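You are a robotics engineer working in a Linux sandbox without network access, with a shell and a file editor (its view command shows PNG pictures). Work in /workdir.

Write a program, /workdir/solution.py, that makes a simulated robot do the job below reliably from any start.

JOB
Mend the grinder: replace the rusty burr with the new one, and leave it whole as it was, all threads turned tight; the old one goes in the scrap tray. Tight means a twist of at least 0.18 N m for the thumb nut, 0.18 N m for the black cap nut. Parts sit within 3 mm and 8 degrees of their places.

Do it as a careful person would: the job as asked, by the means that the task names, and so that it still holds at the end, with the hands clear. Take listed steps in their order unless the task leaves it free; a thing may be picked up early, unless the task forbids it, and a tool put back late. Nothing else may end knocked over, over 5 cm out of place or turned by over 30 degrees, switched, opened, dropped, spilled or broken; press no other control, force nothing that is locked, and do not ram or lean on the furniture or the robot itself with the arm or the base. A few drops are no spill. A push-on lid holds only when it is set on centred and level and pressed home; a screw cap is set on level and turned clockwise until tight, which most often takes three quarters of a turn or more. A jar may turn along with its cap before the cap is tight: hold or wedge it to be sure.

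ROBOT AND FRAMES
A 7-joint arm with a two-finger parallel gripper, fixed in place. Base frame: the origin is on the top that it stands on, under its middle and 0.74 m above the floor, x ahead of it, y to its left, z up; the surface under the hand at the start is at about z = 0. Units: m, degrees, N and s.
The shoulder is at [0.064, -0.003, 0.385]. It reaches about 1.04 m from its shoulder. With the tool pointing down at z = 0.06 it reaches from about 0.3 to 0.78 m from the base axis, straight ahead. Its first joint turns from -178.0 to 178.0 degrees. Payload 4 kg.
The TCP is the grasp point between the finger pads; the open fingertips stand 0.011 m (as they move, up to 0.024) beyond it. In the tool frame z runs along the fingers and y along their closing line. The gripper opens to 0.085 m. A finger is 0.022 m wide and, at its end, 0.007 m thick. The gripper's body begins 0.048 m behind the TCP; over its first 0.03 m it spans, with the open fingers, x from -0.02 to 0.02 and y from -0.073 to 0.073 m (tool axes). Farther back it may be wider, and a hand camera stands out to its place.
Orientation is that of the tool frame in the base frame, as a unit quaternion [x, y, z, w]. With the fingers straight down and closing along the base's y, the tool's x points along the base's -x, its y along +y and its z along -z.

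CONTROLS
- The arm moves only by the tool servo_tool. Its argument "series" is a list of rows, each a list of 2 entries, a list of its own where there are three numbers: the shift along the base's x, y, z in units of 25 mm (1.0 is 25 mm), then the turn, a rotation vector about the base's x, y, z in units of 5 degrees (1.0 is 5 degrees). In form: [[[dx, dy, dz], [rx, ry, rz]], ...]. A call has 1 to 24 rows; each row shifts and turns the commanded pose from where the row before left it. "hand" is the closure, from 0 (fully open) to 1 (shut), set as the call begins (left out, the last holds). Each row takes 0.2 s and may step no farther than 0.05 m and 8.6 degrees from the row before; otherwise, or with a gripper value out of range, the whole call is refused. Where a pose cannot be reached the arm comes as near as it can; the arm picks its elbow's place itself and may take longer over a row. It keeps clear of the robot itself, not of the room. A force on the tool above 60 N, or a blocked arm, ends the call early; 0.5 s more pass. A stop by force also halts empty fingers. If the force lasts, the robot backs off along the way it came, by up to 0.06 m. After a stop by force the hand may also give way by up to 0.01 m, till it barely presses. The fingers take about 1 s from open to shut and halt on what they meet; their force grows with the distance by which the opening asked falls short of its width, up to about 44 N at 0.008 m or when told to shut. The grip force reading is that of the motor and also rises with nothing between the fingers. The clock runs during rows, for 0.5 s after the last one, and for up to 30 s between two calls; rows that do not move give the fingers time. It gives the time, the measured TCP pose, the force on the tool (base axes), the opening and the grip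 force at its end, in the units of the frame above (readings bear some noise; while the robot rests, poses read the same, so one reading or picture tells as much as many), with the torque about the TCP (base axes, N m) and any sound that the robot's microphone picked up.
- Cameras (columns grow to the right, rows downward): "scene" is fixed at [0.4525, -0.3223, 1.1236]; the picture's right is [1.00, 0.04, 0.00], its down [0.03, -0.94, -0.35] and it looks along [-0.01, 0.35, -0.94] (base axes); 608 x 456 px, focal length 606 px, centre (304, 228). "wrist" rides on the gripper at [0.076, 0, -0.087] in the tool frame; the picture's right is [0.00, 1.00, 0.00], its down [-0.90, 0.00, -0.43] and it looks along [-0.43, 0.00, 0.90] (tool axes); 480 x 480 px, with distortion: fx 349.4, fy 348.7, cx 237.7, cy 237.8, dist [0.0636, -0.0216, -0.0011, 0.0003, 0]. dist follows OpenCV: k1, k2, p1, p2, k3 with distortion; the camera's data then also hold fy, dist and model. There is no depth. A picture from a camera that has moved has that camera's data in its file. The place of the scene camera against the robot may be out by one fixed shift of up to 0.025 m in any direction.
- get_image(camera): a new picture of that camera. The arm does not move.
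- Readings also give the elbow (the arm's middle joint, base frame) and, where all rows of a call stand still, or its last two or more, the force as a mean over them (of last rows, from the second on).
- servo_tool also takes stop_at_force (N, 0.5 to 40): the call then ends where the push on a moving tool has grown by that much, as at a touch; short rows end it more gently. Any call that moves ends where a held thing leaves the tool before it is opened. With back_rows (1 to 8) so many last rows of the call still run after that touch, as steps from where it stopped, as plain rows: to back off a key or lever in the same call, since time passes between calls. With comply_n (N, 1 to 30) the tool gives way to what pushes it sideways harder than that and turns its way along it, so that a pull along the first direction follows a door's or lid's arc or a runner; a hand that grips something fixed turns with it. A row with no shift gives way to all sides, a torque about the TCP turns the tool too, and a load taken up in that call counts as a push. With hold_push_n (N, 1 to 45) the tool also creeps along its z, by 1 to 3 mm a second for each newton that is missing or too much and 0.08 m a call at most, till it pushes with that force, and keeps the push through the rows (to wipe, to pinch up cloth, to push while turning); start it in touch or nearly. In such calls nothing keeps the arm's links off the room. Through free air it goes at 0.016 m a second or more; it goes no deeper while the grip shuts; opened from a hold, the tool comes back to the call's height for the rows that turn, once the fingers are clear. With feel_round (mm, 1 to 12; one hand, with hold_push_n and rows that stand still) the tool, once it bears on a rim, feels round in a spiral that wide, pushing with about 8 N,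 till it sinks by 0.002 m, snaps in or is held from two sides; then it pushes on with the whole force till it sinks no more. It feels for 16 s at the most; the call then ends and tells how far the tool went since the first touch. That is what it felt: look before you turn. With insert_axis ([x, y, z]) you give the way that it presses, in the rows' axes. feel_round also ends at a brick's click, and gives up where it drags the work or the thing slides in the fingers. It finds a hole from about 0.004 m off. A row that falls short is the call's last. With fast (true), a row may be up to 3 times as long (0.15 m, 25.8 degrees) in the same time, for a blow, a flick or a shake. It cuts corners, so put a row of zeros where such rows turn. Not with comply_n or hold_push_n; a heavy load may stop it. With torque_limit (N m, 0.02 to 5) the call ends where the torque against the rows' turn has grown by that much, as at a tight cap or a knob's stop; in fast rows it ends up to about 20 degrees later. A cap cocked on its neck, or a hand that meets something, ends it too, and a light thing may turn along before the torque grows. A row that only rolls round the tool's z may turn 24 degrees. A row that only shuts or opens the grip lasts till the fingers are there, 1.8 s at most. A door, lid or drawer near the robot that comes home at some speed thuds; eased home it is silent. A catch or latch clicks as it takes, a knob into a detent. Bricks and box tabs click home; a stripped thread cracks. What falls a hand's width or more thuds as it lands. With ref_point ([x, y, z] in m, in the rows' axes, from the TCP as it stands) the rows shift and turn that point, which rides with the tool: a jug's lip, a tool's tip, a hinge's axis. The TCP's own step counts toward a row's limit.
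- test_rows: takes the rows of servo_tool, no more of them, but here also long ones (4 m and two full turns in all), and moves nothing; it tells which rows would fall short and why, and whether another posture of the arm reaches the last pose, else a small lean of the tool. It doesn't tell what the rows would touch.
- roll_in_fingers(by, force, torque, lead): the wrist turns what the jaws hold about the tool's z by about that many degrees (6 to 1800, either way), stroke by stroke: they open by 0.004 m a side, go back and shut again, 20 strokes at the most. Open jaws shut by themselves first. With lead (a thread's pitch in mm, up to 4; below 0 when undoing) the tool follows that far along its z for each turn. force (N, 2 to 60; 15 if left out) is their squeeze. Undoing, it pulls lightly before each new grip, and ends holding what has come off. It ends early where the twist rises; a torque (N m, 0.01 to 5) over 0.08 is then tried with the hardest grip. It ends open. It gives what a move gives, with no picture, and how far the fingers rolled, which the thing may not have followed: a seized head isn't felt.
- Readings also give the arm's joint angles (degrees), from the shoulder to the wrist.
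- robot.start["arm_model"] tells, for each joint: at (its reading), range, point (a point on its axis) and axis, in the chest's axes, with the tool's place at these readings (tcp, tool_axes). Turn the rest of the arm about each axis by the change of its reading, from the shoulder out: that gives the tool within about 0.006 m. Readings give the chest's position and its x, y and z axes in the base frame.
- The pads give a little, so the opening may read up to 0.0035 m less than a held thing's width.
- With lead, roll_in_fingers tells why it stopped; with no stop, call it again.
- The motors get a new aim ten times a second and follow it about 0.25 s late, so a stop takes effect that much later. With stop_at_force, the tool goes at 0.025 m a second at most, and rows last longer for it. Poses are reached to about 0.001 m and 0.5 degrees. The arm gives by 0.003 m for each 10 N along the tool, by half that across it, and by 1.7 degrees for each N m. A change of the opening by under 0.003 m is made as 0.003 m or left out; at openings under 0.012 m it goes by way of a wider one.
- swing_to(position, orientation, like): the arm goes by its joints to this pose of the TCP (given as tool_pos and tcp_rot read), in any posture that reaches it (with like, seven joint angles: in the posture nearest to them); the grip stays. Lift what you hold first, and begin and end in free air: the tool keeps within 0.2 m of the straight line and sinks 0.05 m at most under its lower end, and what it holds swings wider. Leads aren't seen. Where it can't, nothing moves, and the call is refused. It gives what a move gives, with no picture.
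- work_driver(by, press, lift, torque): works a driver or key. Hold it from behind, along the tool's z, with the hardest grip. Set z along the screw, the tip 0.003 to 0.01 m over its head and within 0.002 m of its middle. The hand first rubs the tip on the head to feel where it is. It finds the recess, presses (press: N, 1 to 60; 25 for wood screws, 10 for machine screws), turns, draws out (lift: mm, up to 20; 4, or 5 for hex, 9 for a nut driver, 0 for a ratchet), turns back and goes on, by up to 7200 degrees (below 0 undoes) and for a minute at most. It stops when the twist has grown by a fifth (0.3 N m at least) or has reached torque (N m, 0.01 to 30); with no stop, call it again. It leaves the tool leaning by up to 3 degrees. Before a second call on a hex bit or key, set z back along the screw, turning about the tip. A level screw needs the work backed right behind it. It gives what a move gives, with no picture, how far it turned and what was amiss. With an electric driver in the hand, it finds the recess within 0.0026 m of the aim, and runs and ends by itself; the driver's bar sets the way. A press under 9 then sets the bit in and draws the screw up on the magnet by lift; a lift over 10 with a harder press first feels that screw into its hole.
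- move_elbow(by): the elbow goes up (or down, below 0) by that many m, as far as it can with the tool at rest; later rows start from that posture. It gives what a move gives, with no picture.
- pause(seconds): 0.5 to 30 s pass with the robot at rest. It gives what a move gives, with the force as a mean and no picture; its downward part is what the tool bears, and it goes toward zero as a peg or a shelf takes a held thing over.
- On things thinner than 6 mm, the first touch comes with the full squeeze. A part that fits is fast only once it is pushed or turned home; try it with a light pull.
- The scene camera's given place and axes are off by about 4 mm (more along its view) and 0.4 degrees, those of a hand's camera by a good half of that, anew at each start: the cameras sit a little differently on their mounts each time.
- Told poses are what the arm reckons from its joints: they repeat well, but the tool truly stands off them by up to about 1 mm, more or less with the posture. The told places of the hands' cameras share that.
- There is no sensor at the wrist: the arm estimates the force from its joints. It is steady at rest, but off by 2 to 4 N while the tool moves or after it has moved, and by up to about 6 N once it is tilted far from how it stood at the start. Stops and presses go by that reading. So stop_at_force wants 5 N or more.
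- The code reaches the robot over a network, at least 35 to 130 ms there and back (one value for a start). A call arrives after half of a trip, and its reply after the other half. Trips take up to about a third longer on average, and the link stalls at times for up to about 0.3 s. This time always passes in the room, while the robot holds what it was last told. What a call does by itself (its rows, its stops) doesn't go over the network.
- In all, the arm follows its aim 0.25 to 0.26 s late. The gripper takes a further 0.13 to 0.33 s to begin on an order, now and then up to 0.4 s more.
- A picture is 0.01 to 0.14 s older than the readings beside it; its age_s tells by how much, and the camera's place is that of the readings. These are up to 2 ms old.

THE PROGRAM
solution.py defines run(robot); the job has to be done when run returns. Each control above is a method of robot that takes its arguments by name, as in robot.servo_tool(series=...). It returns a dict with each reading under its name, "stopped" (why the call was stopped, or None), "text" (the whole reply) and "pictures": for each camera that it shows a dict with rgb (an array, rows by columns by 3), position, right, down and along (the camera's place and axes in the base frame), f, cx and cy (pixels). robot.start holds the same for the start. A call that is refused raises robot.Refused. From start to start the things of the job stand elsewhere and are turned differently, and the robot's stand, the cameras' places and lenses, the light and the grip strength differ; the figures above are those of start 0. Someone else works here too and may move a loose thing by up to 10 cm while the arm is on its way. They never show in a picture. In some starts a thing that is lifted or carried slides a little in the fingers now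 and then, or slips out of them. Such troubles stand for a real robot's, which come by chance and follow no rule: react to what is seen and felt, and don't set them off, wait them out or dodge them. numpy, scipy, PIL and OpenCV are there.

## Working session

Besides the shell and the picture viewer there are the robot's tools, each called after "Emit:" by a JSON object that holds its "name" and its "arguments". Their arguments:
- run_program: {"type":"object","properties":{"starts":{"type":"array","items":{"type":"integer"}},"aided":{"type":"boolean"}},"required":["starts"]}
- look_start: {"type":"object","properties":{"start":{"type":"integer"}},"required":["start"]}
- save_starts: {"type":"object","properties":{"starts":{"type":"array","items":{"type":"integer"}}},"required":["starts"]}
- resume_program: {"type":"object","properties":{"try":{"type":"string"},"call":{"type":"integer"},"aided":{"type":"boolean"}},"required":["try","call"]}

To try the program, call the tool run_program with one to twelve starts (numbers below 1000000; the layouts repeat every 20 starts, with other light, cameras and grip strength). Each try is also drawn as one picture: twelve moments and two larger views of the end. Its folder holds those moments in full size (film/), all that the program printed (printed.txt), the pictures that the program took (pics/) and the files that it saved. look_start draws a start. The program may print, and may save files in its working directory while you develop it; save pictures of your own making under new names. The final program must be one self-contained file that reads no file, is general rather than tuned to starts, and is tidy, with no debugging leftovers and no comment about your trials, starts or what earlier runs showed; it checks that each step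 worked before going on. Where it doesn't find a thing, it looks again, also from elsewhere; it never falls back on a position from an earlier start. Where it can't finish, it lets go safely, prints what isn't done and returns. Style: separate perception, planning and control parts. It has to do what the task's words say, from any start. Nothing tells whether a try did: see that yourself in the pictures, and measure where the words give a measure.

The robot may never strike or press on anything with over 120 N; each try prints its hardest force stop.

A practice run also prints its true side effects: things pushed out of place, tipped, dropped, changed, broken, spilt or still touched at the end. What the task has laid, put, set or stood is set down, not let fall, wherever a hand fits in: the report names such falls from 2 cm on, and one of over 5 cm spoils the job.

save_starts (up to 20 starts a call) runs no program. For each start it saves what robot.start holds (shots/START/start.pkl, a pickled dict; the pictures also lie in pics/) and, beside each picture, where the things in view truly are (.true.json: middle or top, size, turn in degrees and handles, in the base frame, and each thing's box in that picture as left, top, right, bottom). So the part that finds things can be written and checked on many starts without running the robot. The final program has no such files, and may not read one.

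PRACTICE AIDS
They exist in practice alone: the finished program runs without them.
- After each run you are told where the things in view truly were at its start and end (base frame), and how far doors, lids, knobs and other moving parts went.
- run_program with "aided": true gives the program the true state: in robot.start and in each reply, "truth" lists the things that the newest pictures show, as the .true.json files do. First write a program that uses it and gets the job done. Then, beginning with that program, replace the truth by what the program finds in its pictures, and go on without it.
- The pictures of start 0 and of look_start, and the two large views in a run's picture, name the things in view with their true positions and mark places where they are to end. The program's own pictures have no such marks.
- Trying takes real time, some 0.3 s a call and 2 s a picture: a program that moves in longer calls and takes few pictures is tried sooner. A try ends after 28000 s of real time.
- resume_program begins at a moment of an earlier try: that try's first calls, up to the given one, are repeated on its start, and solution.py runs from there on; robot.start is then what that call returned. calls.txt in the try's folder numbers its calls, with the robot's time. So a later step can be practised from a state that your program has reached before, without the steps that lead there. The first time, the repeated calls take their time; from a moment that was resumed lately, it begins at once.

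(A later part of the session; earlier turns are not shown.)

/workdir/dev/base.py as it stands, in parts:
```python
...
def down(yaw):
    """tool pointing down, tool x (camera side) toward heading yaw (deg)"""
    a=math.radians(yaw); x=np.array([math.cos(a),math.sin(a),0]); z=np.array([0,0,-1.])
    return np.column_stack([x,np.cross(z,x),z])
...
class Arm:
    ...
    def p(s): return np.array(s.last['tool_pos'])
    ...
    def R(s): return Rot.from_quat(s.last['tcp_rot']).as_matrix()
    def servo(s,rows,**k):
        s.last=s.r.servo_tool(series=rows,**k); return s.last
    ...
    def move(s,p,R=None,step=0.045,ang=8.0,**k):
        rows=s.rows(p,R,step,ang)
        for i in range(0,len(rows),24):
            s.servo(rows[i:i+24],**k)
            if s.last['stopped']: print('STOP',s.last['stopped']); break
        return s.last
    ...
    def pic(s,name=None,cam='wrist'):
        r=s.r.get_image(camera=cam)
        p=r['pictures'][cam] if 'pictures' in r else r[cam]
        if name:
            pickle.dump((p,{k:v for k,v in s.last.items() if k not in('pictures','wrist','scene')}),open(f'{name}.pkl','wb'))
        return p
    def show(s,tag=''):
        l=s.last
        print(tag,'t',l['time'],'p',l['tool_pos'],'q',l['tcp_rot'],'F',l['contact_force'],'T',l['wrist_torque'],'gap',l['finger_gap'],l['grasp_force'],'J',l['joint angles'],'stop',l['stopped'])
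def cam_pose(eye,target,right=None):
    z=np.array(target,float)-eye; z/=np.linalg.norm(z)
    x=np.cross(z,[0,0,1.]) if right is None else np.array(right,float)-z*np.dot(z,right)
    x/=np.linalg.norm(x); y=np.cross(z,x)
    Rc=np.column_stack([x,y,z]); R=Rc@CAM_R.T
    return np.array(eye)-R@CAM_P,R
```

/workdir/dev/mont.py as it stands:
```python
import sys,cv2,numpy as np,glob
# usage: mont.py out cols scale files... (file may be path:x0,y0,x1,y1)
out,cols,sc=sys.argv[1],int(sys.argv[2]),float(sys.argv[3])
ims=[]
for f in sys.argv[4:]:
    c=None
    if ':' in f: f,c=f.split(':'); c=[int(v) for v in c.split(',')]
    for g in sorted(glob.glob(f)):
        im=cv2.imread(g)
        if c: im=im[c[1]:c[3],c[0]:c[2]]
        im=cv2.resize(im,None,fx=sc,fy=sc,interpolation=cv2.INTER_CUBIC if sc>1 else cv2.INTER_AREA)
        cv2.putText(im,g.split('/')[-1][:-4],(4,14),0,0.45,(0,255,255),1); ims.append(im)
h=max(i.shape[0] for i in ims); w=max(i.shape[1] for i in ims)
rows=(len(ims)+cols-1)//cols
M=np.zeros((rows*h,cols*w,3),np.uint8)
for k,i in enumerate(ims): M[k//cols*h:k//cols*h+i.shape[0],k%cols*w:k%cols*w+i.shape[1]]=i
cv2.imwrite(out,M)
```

View /workdir/v/a.png

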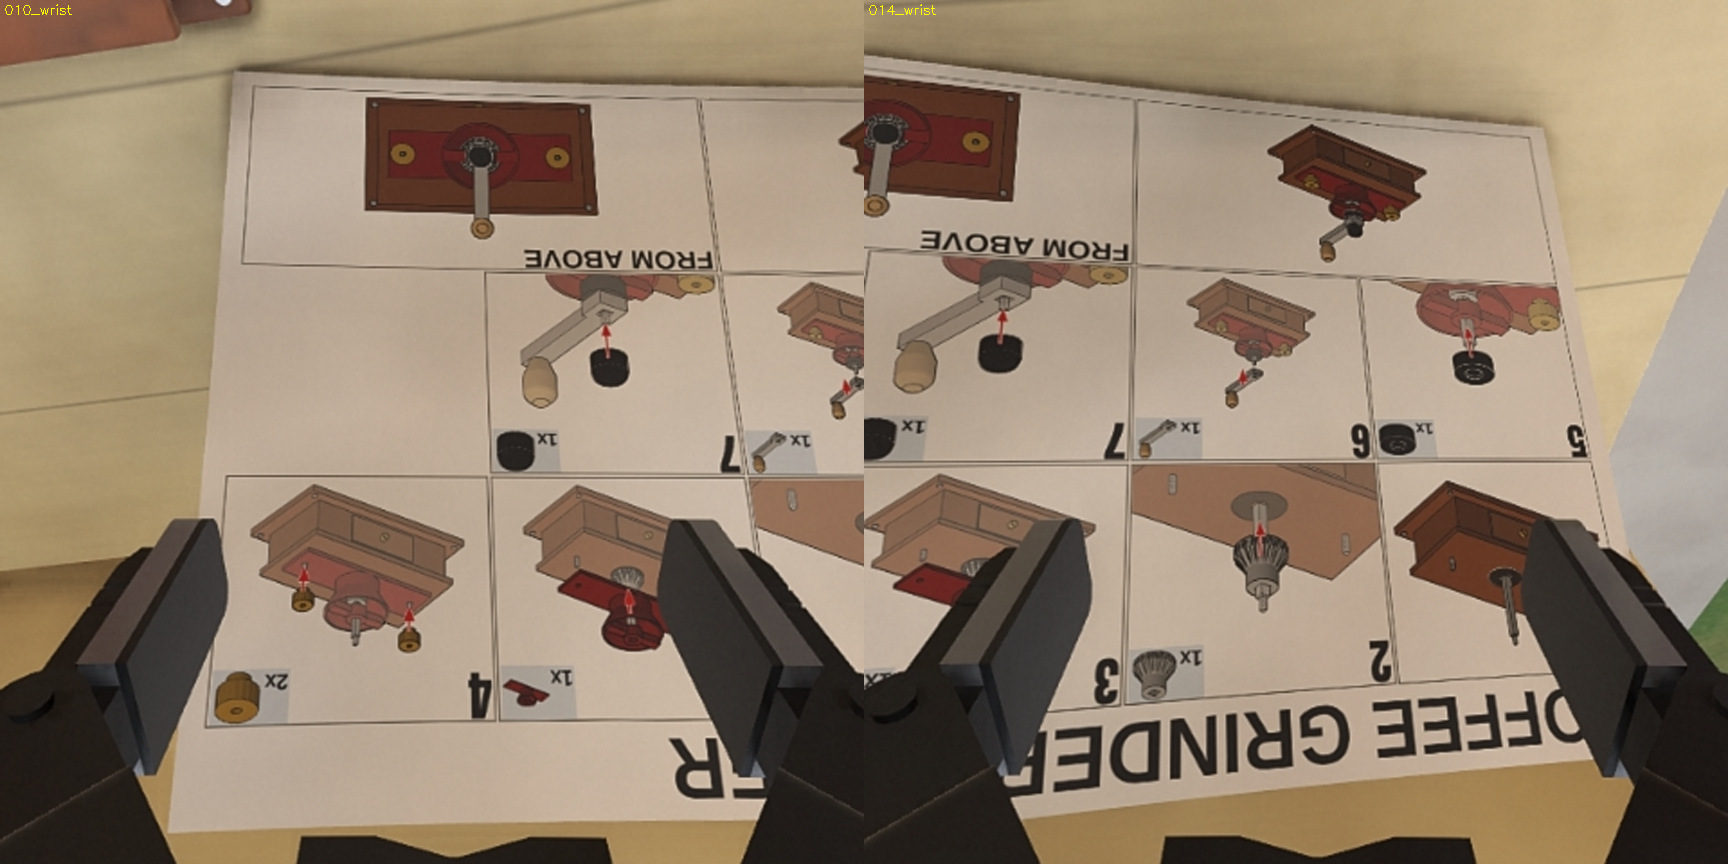

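View /workdir/v/b.png

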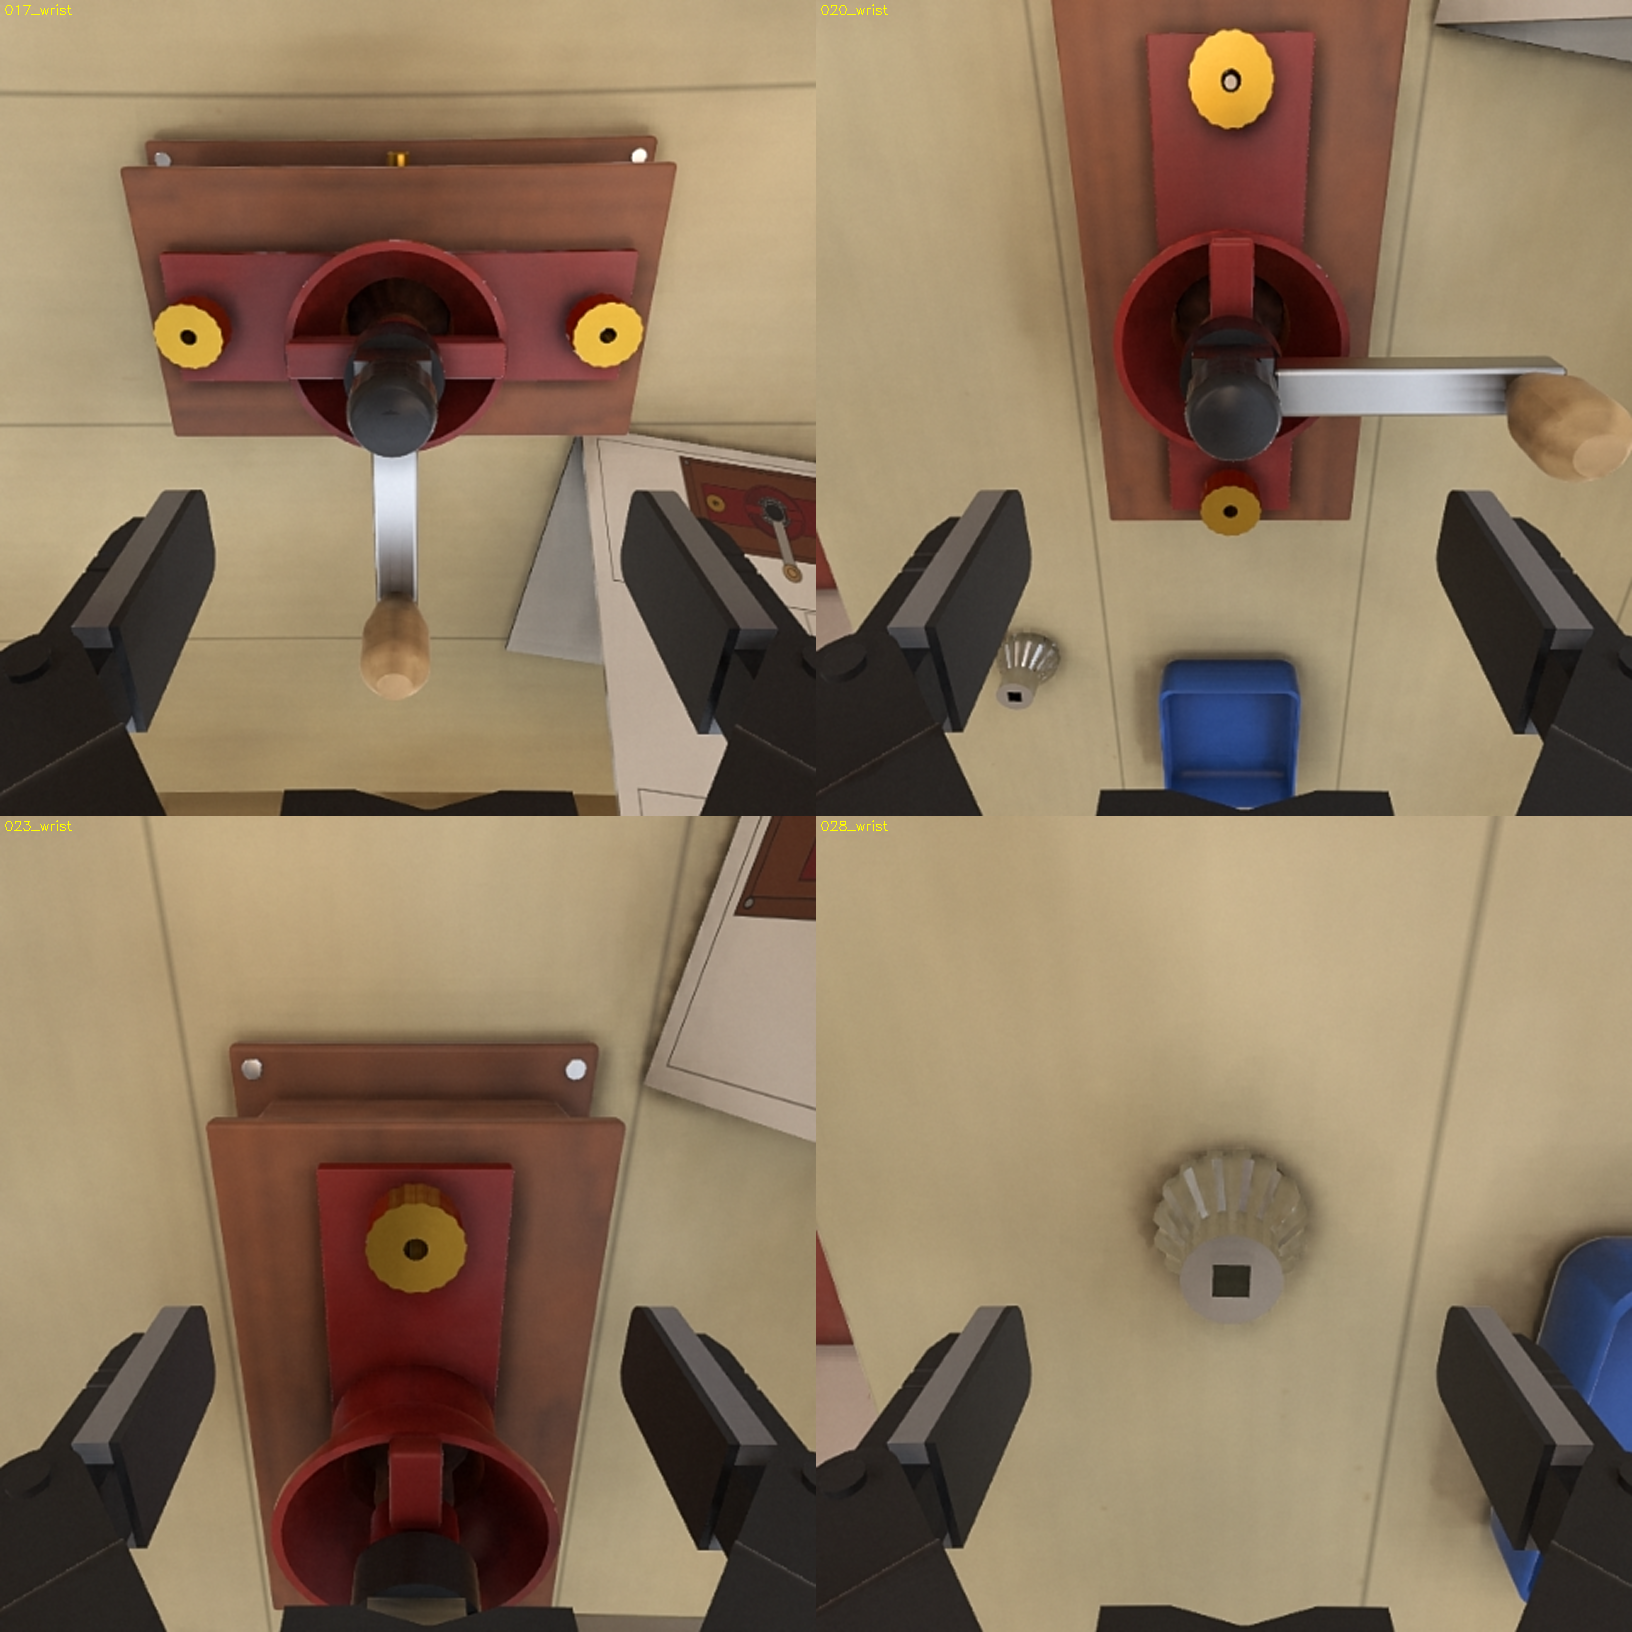

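```bash
cd /workdir; cat >> dev/base.py <<'EOF'
def swing(a,p,yaw):
    az=math.degrees(math.atan2(p[1],p[0]-0.06))
    like=[az,20,0,90,0,70,(yaw-az+180)%360-180]
    a.last=a.r.swing_to(position=list(map(float,p)),orientation=Rot.from_matrix(down(yaw)).as_quat().tolist(),like=like)
def extra(a):
    std=['time','tool_pos','tcp_rot','contact_force','wrist_torque','finger_gap','grasp_force','joint angles','elbow','chest position','chest axes',"joints allow a turn about the tool's z of"]
    for l in a.last['text'].split('\n'):
        if l.split(':')[0] not in std: print('    >>',l)
def truth(a,names=None):
    r=a.r.get_image(camera='wrist')
    for t in r.get('truth',[]):
        if names is None or any(n in t['name'] for n in names): print('    TRUE',t['name'],t.get('centre',t.get('top')),t['yaw'],t.get('tilt'))
Z=[[0,0,0],[0,0,0]]
EOF
cat > dev/e2.py <<'EOF'
def run(robot):
    a=Arm(robot)
    swing(a,[0.45,0.16,0.36],0); a.show('swing'); extra(a)
    a.move([0.45,0.16,0.25],down(0)); a.show()
    for i in range(3):
        a.servo([Z]); a.show('zero')
    for i in range(4):
        a.servo([[[0.012,0,0],[0,0,0]]]); a.show('+0.3mm x')
    for i in range(4):
        a.servo([[[-0.012,0,0],[0,0,0]]]); a.show('-0.3mm x')
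    for i in range(3):
        a.move([0.45,0.16,0.25],down(0)); a.show('corr')
    for h in (0.2,0.4,0.6,0.8,1.0,0.5):
        a.servo([Z],hand=h); a.show(f'hand {h}')
        if h in (0.6,1.0): a.pic()
    a.move([0.45,0.16,0.184],down(0),step=0.02); a.show()
    a.move([0.45,0.16,0.184],down(0)); a.show(); a.pic()
    a.servo([Z],hand=1); a.show('grip'); extra(a); truth(a)
    for i in range(4):
        a.servo([[[0,0,0],[0,0,2]]],torque_limit=0.8); a.show('turn'); extra(a); print(list(a.last['pictures']))
    truth(a)
    a.last=robot.roll_in_fingers(by=-360,force=30,lead=-1.0); a.show('roll'); extra(a); truth(a)
EOF
cat dev/base.py dev/e2.py > solution.py
```

```text
(no output)
```

Emit:
{"name": "run_program", "arguments": {"starts": [0], "aided": true}}

```text
start 0: the program ran to its end; ended at 66 s after 36 calls; force stops 0; side effects: none; picture: runs/003_start0/film.png
truly, at the start (base frame, m): new burr middle [0.732, 0.013, 0.018], turned -91.0 degrees; grinder hopper middle [0.45, 0.16, 0.1], turned 0.0 degrees; black collar middle [0.45, 0.16, 0.137], turned 0.0 degrees; grinder crank middle [0.45, 0.204, 0.168], turned 90.0 degrees; thumb nut middle [0.365, 0.16, 0.087], turned 0.0 degrees; thumb nut middle [0.535, 0.16, 0.087], turned 0.0 degrees; black cap nut middle [0.45, 0.16, 0.167], turned 0.0 degrees; rusty burr middle [0.45, 0.16, 0.088], turned 0.0 degrees; bmill scrap top [0.8, 0.16, 0.004], turned 0.0 degrees; leaflet middle [0.151, 0.381, 0.133], turned -10.0 degrees
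truly, at the end (base frame, m): new burr middle [0.732, 0.013, 0.018], turned -91.0 degrees; grinder hopper middle [0.45, 0.16, 0.1], turned 0.0 degrees; black collar middle [0.45, 0.16, 0.138], turned 2.0 degrees; grinder crank middle [0.449, 0.205, 0.167], turned 92.0 degrees; thumb nut middle [0.365, 0.16, 0.087], turned 0.0 degrees; thumb nut middle [0.535, 0.16, 0.087], turned 0.0 degrees; black cap nut middle [0.45, 0.16, 0.168], turned 40.0 degrees; rusty burr middle [0.45, 0.16, 0.088], turned 0.0 degrees; bmill scrap top [0.8, 0.16, 0.004], turned 0.0 degrees; leaflet middle [0.151, 0.381, 0.133], turned -10.0 degrees; scrap tray middle [0.8, 0.16, 0.015], turned 0.0 degrees
UE grinder hopper [0.45, 0.16, 0.1] 0.0 0
    TRUE black collar [0.45, 0.16, 0.137] 0.0 0
    TRUE grinder crank [0.45, 0.204, 0.168] 90.0 0
    TRUE thumb nut [0.365, 0.16, 0.087] 0.0 0
    TRUE thumb nut [0.535, 0.16, 0.087] 0.0 0
    TRUE black cap nut [0.45, 0.16, 0.167] 0.0 0
    TRUE rusty burr [0.45, 0.16, 0.088] 0.0 0
    TRUE bmill scrap [0.8, 0.16, 0.004] 0.0 None
    TRUE leaflet [0.151, 0.381, 0.133] -10.0 0
    TRUE scrap tray [0.8, 0.16, 0.015] 0.0 0
turn t 34.9 p [0.45, 0.1598, 0.1841] q [0.996, 0.084, 0.0, 0.0] F [0.1, -0.2, 2.6] T [-0.19, -0.11, -0.11] gap 0.0268 44.1 J [20.1, 32.6, -2.9, 109.0, 2.6, 38.5, -14.9] stop None
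[]
turn t 35.8 p [0.45, 0.1598, 0.1841] q [0.985, 0.17, 0.0, 0.0] F [1.1, 0.8, 1.1] T [-0.31, 0.17, -0.02] gap 0.0268 44.1 J [18.1, 32.8, -5.7, 108.9, 5.0, 38.6, -7.2] stop None
[]
turn t 36.6 p [0.45, 0.1599, 0.1841] q [0.967, 0.256, 0.0, 0.0] F [1.1, -0.9, 1.8] T [-0.03, 0.08, 0.04] gap 0.0268 43.6 J [16.1, 33.0, -8.5, 108.8, 7.4, 38.7, 0.6] stop None
[]
turn t 37.4 p [0.45, 0.1599, 0.1841] q [0.94, 0.342, 0.0, 0.0] F [-1.1, -1.5, 1.3] T [0.07, -0.05, 0.1] gap 0.0268 43.8 J [14.1, 33.2, -11.4, 108.7, 9.9, 39.0, 8.5] stop None
[]
    TRUE new burr [0.732, 0.013, 0.018] -91.0 0
    TRUE grinder hopper [0.45, 0.16, 0.1] 0.0 0
    TRUE black collar [0.45, 0.16, 0.137] 0.0 0
    TRUE grinder crank [0.45, 0.204, 0.168] 90.0 0
    TRUE thumb nut [0.365, 0.16, 0.087] 0.0 0
    TRUE thumb nut [0.535, 0.16, 0.087] 0.0 0
    TRUE black cap nut [0.45, 0.16, 0.167] 40.0 0
    TRUE rusty burr [0.45, 0.16, 0.088] 0.0 0
    TRUE bmill scrap [0.8, 0.16, 0.004] 0.0 None
    TRUE leaflet [0.151, 0.381, 0.133] -10.0 0
    TRUE scrap tray [0.8, 0.16, 0.015] 0.0 0
roll t 65.4 p [0.45, 0.1601, 0.1852] q [-0.34, 0.941, 0.002, 0.0] F [0.4, -1.6, 1.0] T [0.11, 0.2, 0.12] gap 0.0408 0.1 J [-14.2, 47.9, -58.4, 107.6, 50.2, 54.9, 151.8] stop None
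    >> mean force: [0.53, -1.64, 1.14]
    >> fingers rolled: -360.0
    >> strokes: 3
    TRUE new burr [0.732, 0.013, 0.018] -91.0 0
    TRUE grinder hopper [0.45, 0.16, 0.1] 0.0 0
    TRUE black collar [0.45, 0.16, 0.138] 2.0 2
    TRUE grinder crank [0.449, 0.205, 0.167] 92.0 2
    TRUE thumb nut [0.365, 0.16, 0.087] 0.0 0
    TRUE thumb nut [0.535, 0.16, 0.087] 0.0 0
    TRUE black cap nut [0.45, 0.16, 0.168] 40.0 0
    TRUE rusty burr [0.45, 0.16, 0.088] 0.0 0
    TRUE bmill scrap [0.8, 0.16, 0.004] 0.0 None
    TRUE leaflet [0.151, 0.381, 0.133] -10.0 0
    TRUE scrap tray [0.8, 0.16, 0.015] 0.0 0
```

```bash
cd /workdir; cat $(ls -d runs/* | tail -1)/printed.txt
```

```text
swing t 8.0 p [0.4501, 0.1596, 0.3597] q [1.0, 0.001, -0.002, -0.001] F [0.9, 1.8, 0.2] T [-0.45, 0.09, 0.04] gap 0.0852 0.0 J [21.8, 18.0, -0.2, 93.6, -0.1, 68.6, -21.9] stop None
 t 9.3 p [0.4503, 0.1604, 0.2504] q [1.0, 0.002, 0.0, 0.0] F [1.0, -0.2, 1.4] T [-0.01, -0.03, 0.0] gap 0.0852 0.2 J [22.0, 25.7, -0.3, 104.7, 0.2, 49.6, -22.3] stop None
zero t 10.1 p [0.4501, 0.16, 0.2501] q [1.0, 0.001, 0.001, 0.0] F [1.1, 0.2, 1.2] T [-0.04, 0.0, 0.06] gap 0.0852 0.1 J [21.9, 25.7, -0.3, 104.9, 0.2, 49.4, -22.2] stop None
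zero t 10.9 p [0.4501, 0.16, 0.2501] q [1.0, 0.001, 0.001, 0.0] F [1.2, 0.0, 1.3] T [-0.03, 0.01, 0.06] gap 0.0852 0.1 J [21.9, 25.7, -0.3, 104.8, 0.2, 49.4, -22.2] stop None
zero t 11.8 p [0.4501, 0.16, 0.2501] q [1.0, 0.001, 0.001, 0.0] F [1.2, 0.1, 1.3] T [-0.03, 0.02, 0.06] gap 0.0852 0.1 J [21.9, 25.7, -0.3, 104.8, 0.2, 49.4, -22.2] stop None
+0.3mm x t 12.6 p [0.4501, 0.16, 0.2501] q [1.0, 0.001, 0.001, 0.0] F [1.2, 0.0, 1.3] T [-0.02, 0.02, 0.06] gap 0.0852 0.0 J [21.9, 25.7, -0.3, 104.8, 0.2, 49.4, -22.2] stop None
+0.3mm x t 13.4 p [0.451, 0.16, 0.2503] q [1.0, 0.001, 0.001, 0.0] F [1.2, -0.4, 0.9] T [0.07, 0.1, 0.07] gap 0.0852 0.1 J [21.9, 25.8, -0.3, 104.6, 0.2, 49.5, -22.2] stop None
+0.3mm x t 14.2 p [0.4505, 0.1601, 0.2503] q [1.0, 0.001, 0.001, 0.0] F [1.2, -0.2, 1.2] T [0.03, 0.1, 0.06] gap 0.0852 0.0 J [21.9, 25.7, -0.3, 104.7, 0.2, 49.5, -22.2] stop None
+0.3mm x t 15.1 p [0.4505, 0.1601, 0.2503] q [1.0, 0.001, 0.001, 0.0] F [1.1, -0.2, 1.1] T [0.02, 0.08, 0.06] gap 0.0852 0.0 J [21.9, 25.7, -0.3, 104.7, 0.2, 49.5, -22.2] stop None
-0.3mm x t 15.9 p [0.4505, 0.1601, 0.2502] q [1.0, 0.001, 0.001, 0.0] F [0.3, 0.0, 1.1] T [0.02, 0.05, 0.05] gap 0.0852 0.0 J [21.9, 25.7, -0.3, 104.7, 0.2, 49.5, -22.2] stop None
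-0.3mm x t 16.7 p [0.4506, 0.1601, 0.2504] q [1.0, 0.001, 0.001, 0.0] F [0.4, -0.2, 1.1] T [0.04, 0.05, 0.05] gap 0.0852 0.1 J [21.9, 25.7, -0.3, 104.7, 0.2, 49.5, -22.2] stop None
-0.3mm x t 17.6 p [0.4506, 0.1601, 0.2503] q [1.0, 0.001, 0.001, 0.0] F [0.3, -0.2, 0.9] T [0.05, 0.04, 0.05] gap 0.0852 0.0 J [21.9, 25.7, -0.3, 104.7, 0.2, 49.5, -22.2] stop None
-0.3mm x t 18.4 p [0.4496, 0.1602, 0.2504] q [1.0, 0.001, 0.001, 0.0] F [0.9, -0.2, 1.0] T [0.04, 0.11, 0.02] gap 0.0852 0.1 J [22.0, 25.7, -0.3, 104.9, 0.2, 49.4, -22.3] stop None
corr t 19.2 p [0.4507, 0.1603, 0.2493] q [1.0, -0.003, 0.001, 0.0] F [1.1, 0.1, 1.3] T [-0.06, 0.25, -0.03] gap 0.0852 0.0 J [22.0, 25.8, -0.2, 104.8, 0.1, 49.3, -22.6] stop None
corr t 20.0 p [0.4496, 0.1602, 0.2504] q [1.0, 0.001, 0.001, 0.0] F [1.7, -0.4, 1.6] T [-0.1, 0.47, -0.1] gap 0.0852 0.1 J [22.0, 25.6, -0.3, 104.9, 0.2, 49.4, -22.3] stop None
corr t 20.9 p [0.4497, 0.1597, 0.2503] q [1.0, 0.001, 0.001, 0.0] F [1.2, -0.9, 1.8] T [-0.05, 0.4, -0.1] gap 0.0852 0.1 J [21.9, 25.6, -0.3, 104.9, 0.2, 49.4, -22.2] stop None
hand 0.2 t 22.2 p [0.4497, 0.1591, 0.2501] q [1.0, 0.001, 0.0, 0.0] F [1.5, -0.5, 1.8] T [-0.11, 0.43, -0.12] gap 0.0684 0.0 J [21.8, 25.6, -0.3, 105.0, 0.2, 49.4, -22.1] stop None
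hand 0.4 t 23.6 p [0.4497, 0.1591, 0.25] q [1.0, 0.001, 0.0, 0.0] F [1.3, -0.7, 1.9] T [-0.08, 0.39, -0.12] gap 0.0512 0.2 J [21.8, 25.6, -0.3, 105.0, 0.2, 49.4, -22.1] stop None
hand 0.6 t 25.0 p [0.4497, 0.1591, 0.25] q [1.0, 0.001, 0.0, 0.0] F [1.2, -0.5, 1.9] T [-0.1, 0.38, -0.12] gap 0.0343 0.0 J [21.8, 25.6, -0.3, 105.0, 0.2, 49.4, -22.1] stop None
hand 0.8 t 26.4 p [0.4497, 0.1591, 0.25] q [1.0, 0.001, 0.0, 0.0] F [1.1, -0.6, 1.9] T [-0.1, 0.37, -0.12] gap 0.0173 0.0 J [21.8, 25.6, -0.3, 105.0, 0.2, 49.4, -22.1] stop None
hand 1.0 t 27.6 p [0.4497, 0.1591, 0.25] q [1.0, 0.001, 0.0, 0.0] F [1.5, -0.8, 2.0] T [-0.08, 0.42, -0.12] gap 0.0 32.7 J [21.8, 25.6, -0.3, 105.0, 0.2, 49.4, -22.1] stop None
hand 0.5 t 29.6 p [0.4497, 0.1591, 0.25] q [1.0, 0.001, 0.0, 0.0] F [1.2, -0.7, 1.7] T [-0.1, 0.39, -0.11] gap 0.0424 0.1 J [21.8, 25.6, -0.3, 105.0, 0.2, 49.4, -22.1] stop None
 t 31.1 p [0.4502, 0.1603, 0.1843] q [1.0, 0.001, 0.0, 0.0] F [1.7, -0.5, 1.2] T [-0.02, 0.25, 0.09] gap 0.0424 0.1 J [22.0, 32.5, -0.2, 108.9, 0.2, 38.6, -22.3] stop None
 t 31.9 p [0.4499, 0.1602, 0.1839] q [1.0, -0.003, 0.0, 0.0] F [1.4, -0.2, 1.0] T [-0.14, 0.23, 0.09] gap 0.0424 0.0 J [22.1, 32.5, -0.1, 109.1, 0.1, 38.4, -22.7] stop None
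grip t 33.9 p [0.45, 0.1598, 0.184] q [1.0, -0.003, 0.0, 0.001] F [1.5, -1.5, 1.7] T [-0.16, 0.3, 0.01] gap 0.0268 44.0 J [22.1, 32.5, -0.1, 109.1, 0.2, 38.5, -22.7] stop None
    >> mean force: [1.46, -0.76, 1.38]
    TRUE new burr [0.732, 0.013, 0.018] -91.0 0
    TRUE grinder hopper [0.45, 0.16, 0.1] 0.0 0
    TRUE black collar [0.45, 0.16, 0.137] 0.0 0
    TRUE grinder crank [0.45, 0.204, 0.168] 90.0 0
    TRUE thumb nut [0.365, 0.16, 0.087] 0.0 0
    TRUE thumb nut [0.535, 0.16, 0.087] 0.0 0
    TRUE black cap nut [0.45, 0.16, 0.167] 0.0 0
    TRUE rusty burr [0.45, 0.16, 0.088] 0.0 0
    TRUE bmill scrap [0.8, 0.16, 0.004] 0.0 None
    TRUE leaflet [0.151, 0.381, 0.133] -10.0 0
    TRUE scrap tray [0.8, 0.16, 0.015] 0.0 0
turn t 34.9 p [0.45, 0.1598, 0.1841] q [0.996, 0.084, 0.0, 0.0] F [0.1, -0.2, 2.6] T [-0.19, -0.11, -0.11] gap 0.0268 44.1 J [20.1, 32.6, -2.9, 109.0, 2.6, 38.5, -14.9] stop None
[]
turn t 35.8 p [0.45, 0.1598, 0.1841] q [0.985, 0.17, 0.0, 0.0] F [1.1, 0.8, 1.1] T [-0.31, 0.17, -0.02] gap 0.0268 44.1 J [18.1, 32.8, -5.7, 108.9, 5.0, 38.6, -7.2] stop None
[]
turn t 36.6 p [0.45, 0.1599, 0.1841] q [0.967, 0.256, 0.0, 0.0] F [1.1, -0.9, 1.8] T [-0.03, 0.08, 0.04] gap 0.0268 43.6 J [16.1, 33.0, -8.5, 108.8, 7.4, 38.7, 0.6] stop None
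[]
turn t 37.4 p [0.45, 0.1599, 0.1841] q [0.94, 0.342, 0.0, 0.0] F [-1.1, -1.5, 1.3] T [0.07, -0.05, 0.1] gap 0.0268 43.8 J [14.1, 33.2, -11.4, 108.7, 9.9, 39.0, 8.5] stop None
[]
    TRUE new burr [0.732, 0.013, 0.018] -91.0 0
    TRUE grinder hopper [0.45, 0.16, 0.1] 0.0 0
    TRUE black collar [0.45, 0.16, 0.137] 0.0 0
    TRUE grinder crank [0.45, 0.204, 0.168] 90.0 0
    TRUE thumb nut [0.365, 0.16, 0.087] 0.0 0
    TRUE thumb nut [0.535, 0.16, 0.087] 0.0 0
    TRUE black cap nut [0.45, 0.16, 0.167] 40.0 0
    TRUE rusty burr [0.45, 0.16, 0.088] 0.0 0
    TRUE bmill scrap [0.8, 0.16, 0.004] 0.0 None
    TRUE leaflet [0.151, 0.381, 0.133] -10.0 0
    TRUE scrap tray [0.8, 0.16, 0.015] 0.0 0
roll t 65.4 p [0.45, 0.1601, 0.1852] q [-0.34, 0.941, 0.002, 0.0] F [0.4, -1.6, 1.0] T [0.11, 0.2, 0.12] gap 0.0408 0.1 J [-14.2, 47.9, -58.4, 107.6, 50.2, 54.9, 151.8] stop None
    >> mean force: [0.53, -1.64, 1.14]
    >> fingers rolled: -360.0
    >> strokes: 3
    TRUE new burr [0.732, 0.013, 0.018] -91.0 0
    TRUE grinder hopper [0.45, 0.16, 0.1] 0.0 0
    TRUE black collar [0.45, 0.16, 0.138] 2.0 2
    TRUE grinder crank [0.449, 0.205, 0.167] 92.0 2
    TRUE thumb nut [0.365, 0.16, 0.087] 0.0 0
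    TRUE thumb nut [0.535, 0.16, 0.087] 0.0 0
    TRUE black cap nut [0.45, 0.16, 0.168] 40.0 0
    TRUE rusty burr [0.45, 0.16, 0.088] 0.0 0
    TRUE bmill scrap [0.8, 0.16, 0.004] 0.0 None
    TRUE leaflet [0.151, 0.381, 0.133] -10.0 0
    TRUE scrap tray [0.8, 0.16, 0.015] 0.0 0
```

```bash
cd /workdir; tail -3 runs/003_start0/calls.txt; cat >> dev/base.py <<'EOF'
_LOG=open('log.txt','w')
def print(*a):
    _LOG.write(' '.join(str(x) for x in a)+'\n'); _LOG.flush()
def heading(R): return math.degrees(math.atan2(R[1,0],R[0,0]))
def show(s,tag=''):
    l=s.last; R=s.R
    print(f"{tag} t{l['time']} p{l['tool_pos']} h{heading(R):.1f} z[{math.degrees(R[0,2]):.1f},{math.degrees(R[1,2]):.1f}] F{l['contact_force']} T{l['wrist_torque']} gap {l['finger_gap']} {l['grasp_force']} J3,7 {l['joint angles'][2]},{l['joint angles'][6]}", l['stopped'] or '')
    extra(s)
Arm.show=show
EOF
cat > dev/e3.py <<'EOF'
def run(robot):
    a=Arm(robot)
    for i in range(8):
        a.last=robot.roll_in_fingers(by=-360,force=30,lead=-1.0); a.show('roll'); truth(a,['cap'])
        if a.last['grasp_force']>5: break
    a.move(a.p+[0,0,0.05],step=0.01,stop_at_force=15); a.show(); truth(a,['cap','crank'])
EOF
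cat dev/base.py dev/e3.py > solution.py; cat > dev/last.sh <<'EOF'
#!/bin/bash
d=$(ls -d /workdir/runs/* | tail -1); echo $d; cat $(find $d -name log.txt)
EOF
chmod +x dev/last.sh
```

```text
34 37.5 s get_image
35 65.4 s roll_in_fingers
36 65.5 s get_image
```

Emit:
{"name": "resume_program", "arguments": {"try": "003_start0", "call": 35, "aided": true}}

```text
start 0: the program ran to its end; ended at 258 s after 12 calls; force stops 0; side effects: bmill top is still touched; picture: runs/004_start0/film.png
truly, at the start (base frame, m): new burr middle [0.732, 0.013, 0.018], turned -91.0 degrees; grinder hopper middle [0.45, 0.16, 0.1], turned 0.0 degrees; black collar middle [0.45, 0.16, 0.137], turned 0.0 degrees; grinder crank middle [0.45, 0.204, 0.168], turned 90.0 degrees; thumb nut middle [0.365, 0.16, 0.087], turned 0.0 degrees; thumb nut middle [0.535, 0.16, 0.087], turned 0.0 degrees; black cap nut middle [0.45, 0.16, 0.167], turned 0.0 degrees; rusty burr middle [0.45, 0.16, 0.088], turned 0.0 degrees; bmill scrap top [0.8, 0.16, 0.004], turned 0.0 degrees; leaflet middle [0.151, 0.381, 0.133], turned -10.0 degrees
truly, at the end (base frame, m): new burr middle [0.732, 0.013, 0.018], turned -91.0 degrees; grinder hopper middle [0.45, 0.16, 0.1], turned 0.0 degrees; black collar middle [0.451, 0.16, 0.138], turned 2.0 degrees; grinder crank middle [0.449, 0.205, 0.166], turned 92.0 degrees; thumb nut middle [0.365, 0.16, 0.087], turned 0.0 degrees; thumb nut middle [0.535, 0.16, 0.087], turned 0.0 degrees; black cap nut middle [0.45, 0.16, 0.228], turned 38.0 degrees; rusty burr middle [0.45, 0.16, 0.088], turned 0.0 degrees; bmill scrap top [0.8, 0.16, 0.004], turned 0.0 degrees; leaflet middle [0.151, 0.381, 0.133], turned -10.0 degrees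; scrap tray middle [0.8, 0.16, 0.015], turned 0.0 degrees
```

```bash
cd /workdir; dev/last.sh
```

```text
/workdir/runs/004_start0
roll t103.5 p[0.4504, 0.1603, 0.1864] h-140.7 z[0.1,-0.3] F[0.0, -0.5, 0.4] T[-0.11, 0.1, 0.01] gap 0.0408 0.0 J3,7 -58.0,151.3 
    >> mean force: [-0.22, -0.47, 0.39]
    >> fingers rolled: -360.0
    >> strokes: 3
    TRUE black cap nut [0.45, 0.16, 0.169] 39.0 0
roll t142.4 p[0.4498, 0.16, 0.1874] h-140.8 z[0.2,0.1] F[-0.5, -1.0, -0.6] T[-0.16, -0.08, 0.08] gap 0.0408 0.1 J3,7 -58.2,151.5 
    >> mean force: [-0.41, -0.86, -0.64]
    >> fingers rolled: -360.0
    >> strokes: 3
    TRUE black cap nut [0.45, 0.16, 0.17] 39.0 0
roll t180.6 p[0.45, 0.1598, 0.189] h-140.8 z[0.0,0.0] F[1.4, -1.2, 0.7] T[0.3, 0.23, -0.07] gap 0.0408 0.1 J3,7 -58.2,151.7 
    >> mean force: [1.34, -1.33, 0.77]
    >> fingers rolled: -360.0
    >> strokes: 3
    TRUE black cap nut [0.45, 0.16, 0.171] 38.0 0
roll t218.8 p[0.4499, 0.1599, 0.1903] h-140.7 z[0.0,-0.1] F[1.4, 0.0, 1.0] T[-0.15, 0.25, -0.06] gap 0.0408 0.1 J3,7 -58.3,151.9 
    >> mean force: [1.34, -0.11, 0.91]
    >> fingers rolled: -360.0
    >> strokes: 3
    TRUE black cap nut [0.45, 0.16, 0.172] 38.0 0
roll t255.3 p[0.4493, 0.1593, 0.1962] h-140.8 z[0.0,0.3] F[1.2, -1.5, 1.3] T[0.18, 0.25, 0.12] gap 0.0268 43.6 J3,7 -59.0,152.5 it has come off its thread and is still held
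    >> fingers rolled: -360.0
    >> strokes: 3
    >> stopped: it has come off its thread and is still held
    TRUE black cap nut [0.45, 0.16, 0.178] 38.0 0
 t258.0 p[0.4495, 0.1594, 0.2466] h-140.8 z[0.0,0.3] F[0.7, -0.5, 1.2] T[0.06, 0.14, -0.12] gap 0.0268 44.1 J3,7 -63.8,156.8 
    TRUE grinder crank [0.449, 0.205, 0.166] 92.0 3
    TRUE black cap nut [0.45, 0.159, 0.228] 38.0 0
```

```bash
cd /workdir; tail -3 runs/004_start0/calls.txt; cat >> dev/base.py <<'EOF'
def hand(gap): return float(np.clip(1-gap/0.0852,0,1))
def sidepic(a,target,heading_,dist,elev,name=None):
    h=math.radians(heading_); e=math.radians(elev)
    d=np.array([math.cos(h)*math.cos(e),math.sin(h)*math.cos(e),math.sin(e)])
    p,R=cam_pose(np.array(target)+dist*d,target,right=[math.sin(h),-math.cos(h),0])
    a.move(p,R); a.show('side'); a.pic(name)
EOF
cat > dev/e4.py <<'EOF'
def run(robot):
    a=Arm(robot)
    a.pic()
    swing(a,[0.45,0.16,0.26],0); a.show('swing'); a.pic()
    a.move([0.45,0.0,0.26]); a.move([0.45,0.0,0.04]); a.show()
    a.move([0.45,0.0,0.02],step=0.002,stop_at_force=6); a.show('down')
    a.servo([Z],hand=hand(0.045)); a.show('open')
    a.move([0.45,0.0,0.08]); truth(a,['cap'])
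    a.servo([Z],hand=0)
    a.move([0.45,0.0,0.26]);
    a.move([0.45,0.16,0.26],down(-90)); a.move([0.45,0.16,0.205]); a.show(); truth(a,['crank'])
    a.move([0.45,0.16,0.26]); a.move([0.45,0.16,0.26],down(0)); a.move([0.45,0.18,0.22]); a.pic()
    a.move([0.45,0.16,0.30],down(0))
    sidepic(a,[0.45,0.19,0.16],0,0.17,35)
    a.move([0.45,0.16,0.30],down(0))
    a.move([0.45,0.16,0.30],down(-90))
    a.servo([Z],hand=hand(0.045))
    a.move([0.45,0.16,0.1695],step=0.02); a.show('at crank'); a.pic()
    a.servo([Z],hand=1); a.show('grip'); truth(a,['crank','collar'])
    a.move(a.p+[0,0,0.04],step=0.005,stop_at_force=15); a.show('lift'); truth(a,['crank','collar'])
    a.move([0.45,0.16,0.26]); a.move([0.55,0.0,0.26],down(180-0.1-360+90));  a.move([0.55,0.0,0.04]); a.show()
    a.move([0.55,0.0,0.02],step=0.002,stop_at_force=6); a.show('down'); truth(a,['crank'])
    a.servo([Z],hand=hand(0.045)); a.show('open')
    a.move([0.55,0.0,0.08]); truth(a,['crank'])
    a.move([0.55,0.0,0.26]); a.move([0.45,0.16,0.26]);  a.servo([Z],hand=hand(0.055))
    a.move([0.45,0.16,0.19]); a.pic()
    a.move([0.45,0.16,0.156],step=0.02); a.show('at collar'); a.pic()
    a.servo([Z],hand=1); a.show('grip'); truth(a,['collar'])
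    a.move(a.p+[0,0,0.05],step=0.005,stop_at_force=15); a.show('lift'); truth(a,['collar'])
    a.move([0.45,0.16,0.26]); a.move([0.37,0.0,0.26]);  a.move([0.37,0.0,0.04]); a.show()
    a.move([0.37,0.0,0.02],step=0.002,stop_at_force=6); a.show('down'); truth(a,['collar'])
    a.servo([Z],hand=hand(0.055)); a.show('open')
    a.move([0.37,0.0,0.08]); truth(a,['collar'])
    a.move([0.37,0.0,0.26]); a.move([0.45,0.16,0.26]); a.move([0.45,0.16,0.19]); a.pic()
    a.move([0.45,0.16,0.30])
    sidepic(a,[0.45,0.16,0.13],-90,0.17,30)
    a.move([0.45,0.16,0.30],down(-90))
EOF
cat dev/base.py dev/e4.py > solution.py
```

```text
45 255.4 s get_image
46 258.0 s servo_tool
47 258.1 s get_image
```

Emit:
{"name": "resume_program", "arguments": {"try": "004_start0", "call": 46, "aided": true}}

```text
start 0: the program ran to its end; ended at 347 s after 65 calls; force stops 0; side effects: none; picture: runs/005_start0/film.png
truly, at the start (base frame, m): new burr middle [0.732, 0.013, 0.018], turned -91.0 degrees; grinder hopper middle [0.45, 0.16, 0.1], turned 0.0 degrees; black collar middle [0.45, 0.16, 0.137], turned 0.0 degrees; grinder crank middle [0.45, 0.204, 0.168], turned 90.0 degrees; thumb nut middle [0.365, 0.16, 0.087], turned 0.0 degrees; thumb nut middle [0.535, 0.16, 0.087], turned 0.0 degrees; black cap nut middle [0.45, 0.16, 0.167], turned 0.0 degrees; rusty burr middle [0.45, 0.16, 0.088], turned 0.0 degrees; bmill scrap top [0.8, 0.16, 0.004], turned 0.0 degrees; leaflet middle [0.151, 0.381, 0.133], turned -10.0 degrees
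truly, at the end (base frame, m): new burr middle [0.732, 0.013, 0.018], turned -91.0 degrees; grinder hopper middle [0.45, 0.16, 0.1], turned 0.0 degrees; black collar middle [0.371, 0.0, 0.007], turned 2.0 degrees; grinder crank middle [0.55, 0.041, 0.029], turned 90.0 degrees; thumb nut middle [0.365, 0.16, 0.087], turned 0.0 degrees; thumb nut middle [0.535, 0.16, 0.087], turned 0.0 degrees; black cap nut middle [0.45, 0.0, 0.011], turned 179.0 degrees; rusty burr middle [0.45, 0.16, 0.088], turned 0.0 degrees; bmill scrap top [0.8, 0.16, 0.004], turned 0.0 degrees; leaflet middle [0.151, 0.381, 0.133], turned -10.0 degrees
```

```bash
cd /workdir; dev/last.sh | grep -v 'mean force'; ls $(ls -d runs/* | tail -1)/pics/*.png | xargs -n1 basename | tr '\n' ' '
```

```text
/workdir/runs/005_start0
swing t267.5 p[0.4504, 0.1603, 0.2598] h0.1 z[-0.1,0.1] F[-0.4, -0.2, 0.2] T[-0.14, -0.16, -0.02] gap 0.0268 43.9 J3,7 15.6,-13.7 
 t270.7 p[0.4499, 0.0006, 0.0396] h0.2 z[-0.1,0.1] F[0.2, -0.5, 2.9] T[0.01, 0.01, -0.03] gap 0.0268 43.4 J3,7 6.0,19.9 
STOP stopped in row 8: the force on the tool changed by as much as was asked; the commanded pose now lies on the row's line, as far along as the tool got
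down t272.9 p[0.4504, -0.0004, 0.0294] h0.1 z[-0.0,0.1] F[0.2, -0.8, 2.6] T[0.09, -0.06, -0.14] gap 0.0268 44.0 J3,7 5.2,20.1 stopped in row 8: the force on the tool changed by as much as was asked; the commanded pose now lies on the row's line, as far along as the tool got
    >> stopped in row 8: the force on the tool changed by as much as was asked; the commanded pose now lies on the row's line, as far along as the tool got
open t274.1 p[0.4503, -0.0003, 0.0294] h0.1 z[-0.0,0.1] F[0.0, -0.9, 2.0] T[0.13, -0.05, -0.15] gap 0.0449 0.0 J3,7 5.2,20.1 
    TRUE black cap nut [0.45, 0.0, 0.011] 179.0 0
 t282.6 p[0.4503, 0.16, 0.2042] h-90.0 z[-0.2,0.1] F[-0.7, 0.6, 0.8] T[-0.26, 0.0, -0.07] gap 0.0848 0.1 J3,7 35.4,-86.7 
    TRUE grinder crank [0.449, 0.205, 0.166] 92.0 3
side t290.6 p[0.48, 0.1905, 0.2181] h0.5 z[-28.3,-0.0] F[-0.2, -0.2, 1.6] T[0.15, -0.09, 0.17] gap 0.0848 0.0 J3,7 11.0,-9.8 
at crank t298.8 p[0.4502, 0.1596, 0.1696] h-90.0 z[-0.2,0.2] F[-0.3, -0.7, 2.2] T[0.04, -0.05, -0.11] gap 0.0449 0.0 J3,7 31.2,-84.9 
grip t300.9 p[0.4497, 0.1599, 0.1697] h-90.0 z[-0.2,0.2] F[-0.2, -0.6, 3.0] T[-0.04, 0.02, -0.03] gap 0.024 43.7 J3,7 31.2,-85.0 
    TRUE black collar [0.451, 0.16, 0.138] 2.0 3
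    TRUE grinder crank [0.45, 0.206, 0.165] 90.0 6
lift t303.4 p[0.45, 0.1599, 0.2092] h-90.0 z[-0.2,0.1] F[-0.1, -0.2, 0.8] T[-0.11, 0.01, 0.23] gap 0.024 43.4 J3,7 34.2,-88.1 
    TRUE black collar [0.45, 0.16, 0.137] 2.0 0
    TRUE grinder crank [0.45, 0.205, 0.205] 90.0 6
 t309.4 p[0.5508, -0.0003, 0.041] h-89.9 z[-0.1,0.1] F[-0.5, -0.1, 0.1] T[-0.13, -0.16, 0.02] gap 0.024 43.4 J3,7 24.0,-58.3 
STOP stopped in row 11: the force on the tool changed by as much as was asked; the commanded pose now lies on the row's line, as far along as the tool got
down t312.2 p[0.5499, -0.0003, 0.0257] h-89.9 z[-0.2,0.1] F[1.2, -0.2, 1.6] T[-0.01, 0.26, -0.04] gap 0.024 43.9 J3,7 22.9,-57.6 stopped in row 11: the force on the tool changed by as much as was asked; the commanded pose now lies on the row's line, as far along as the tool got
    >> stopped in row 11: the force on the tool changed by as much as was asked; the commanded pose now lies on the row's line, as far along as the tool got
    TRUE grinder crank [0.55, 0.041, 0.031] 90.0 7
open t313.8 p[0.55, -0.0004, 0.0257] h-89.9 z[-0.1,0.1] F[1.5, -0.4, 1.3] T[0.03, 0.23, -0.04] gap 0.0451 0.0 J3,7 22.9,-57.6 
    TRUE grinder crank [0.55, 0.041, 0.029] 90.0 6
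at collar t321.7 p[0.4495, 0.1596, 0.156] h-90.0 z[-0.1,0.1] F[0.6, 0.7, 2.7] T[-0.17, 0.09, -0.08] gap 0.0552 0.0 J3,7 30.6,-83.6 
grip t323.3 p[0.4494, 0.1597, 0.1563] h-89.8 z[-0.1,0.1] F[0.7, 1.0, 2.6] T[-0.2, 0.11, -0.07] gap 0.034 44.2 J3,7 30.6,-83.6 
    TRUE black collar [0.45, 0.16, 0.137] 2.0 0
lift t326.2 p[0.4502, 0.1599, 0.2062] h-89.8 z[-0.1,0.1] F[1.1, -0.3, -0.2] T[-0.09, 0.22, 0.27] gap 0.034 43.9 J3,7 34.6,-87.6 
    TRUE black collar [0.45, 0.16, 0.187] 2.0 0
 t332.6 p[0.3702, -0.0002, 0.0406] h-89.8 z[-0.1,0.1] F[0.4, 1.1, 0.9] T[-0.3, 0.04, -0.1] gap 0.034 44.0 J3,7 -1.1,-40.7 
STOP stopped in row 10: the force on the tool changed by as much as was asked; the commanded pose now lies on the row's line, as far along as the tool got
down t335.2 p[0.3709, -0.0003, 0.0264] h-89.8 z[-0.1,0.1] F[1.1, 0.3, 2.5] T[-0.06, 0.24, -0.07] gap 0.034 43.5 J3,7 -4.1,-40.8 stopped in row 10: the force on the tool changed by as much as was asked; the commanded pose now lies on the row's line, as far along as the tool got
    >> stopped in row 10: the force on the tool changed by as much as was asked; the commanded pose now lies on the row's line, as far along as the tool got
    TRUE black collar [0.371, 0.0, 0.007] 2.0 0
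open t336.8 p[0.3707, -0.0004, 0.0264] h-89.8 z[-0.1,0.1] F[0.6, 0.4, 1.5] T[-0.08, 0.21, -0.07] gap 0.0548 0.1 J3,7 -4.1,-40.8 
    TRUE black collar [0.371, 0.0, 0.007] 2.0 0
side t345.5 p[0.4504, 0.1252, 0.1867] h-90.1 z[-0.1,32.3] F[-0.1, -0.5, 0.6] T[-0.08, 0.27, 0.12] gap 0.0548 0.0 J3,7 5.7,-36.7 
062_wrist.png 064_wrist.png 071_wrist.png 076_wrist.png 081_wrist.png 084_wrist.png 090_wrist.png 092_wrist.png 094_wrist.png 099_wrist.png 103_wrist.png 108_wrist.png 110_wrist.png 112_wrist.png 114_wrist.png 120_wrist.png 123_wrist.png 127_wrist.png 130_wrist.png 
```

```bash
cd /workdir; P=runs/005_start0/pics; python3 dev/mont.py v/a.png 4 1.0 $P/{064,071,076,081,084,092,094,099,103,108,110,112,114,123,127,130}_wrist.png
```

```text
(no output)
```

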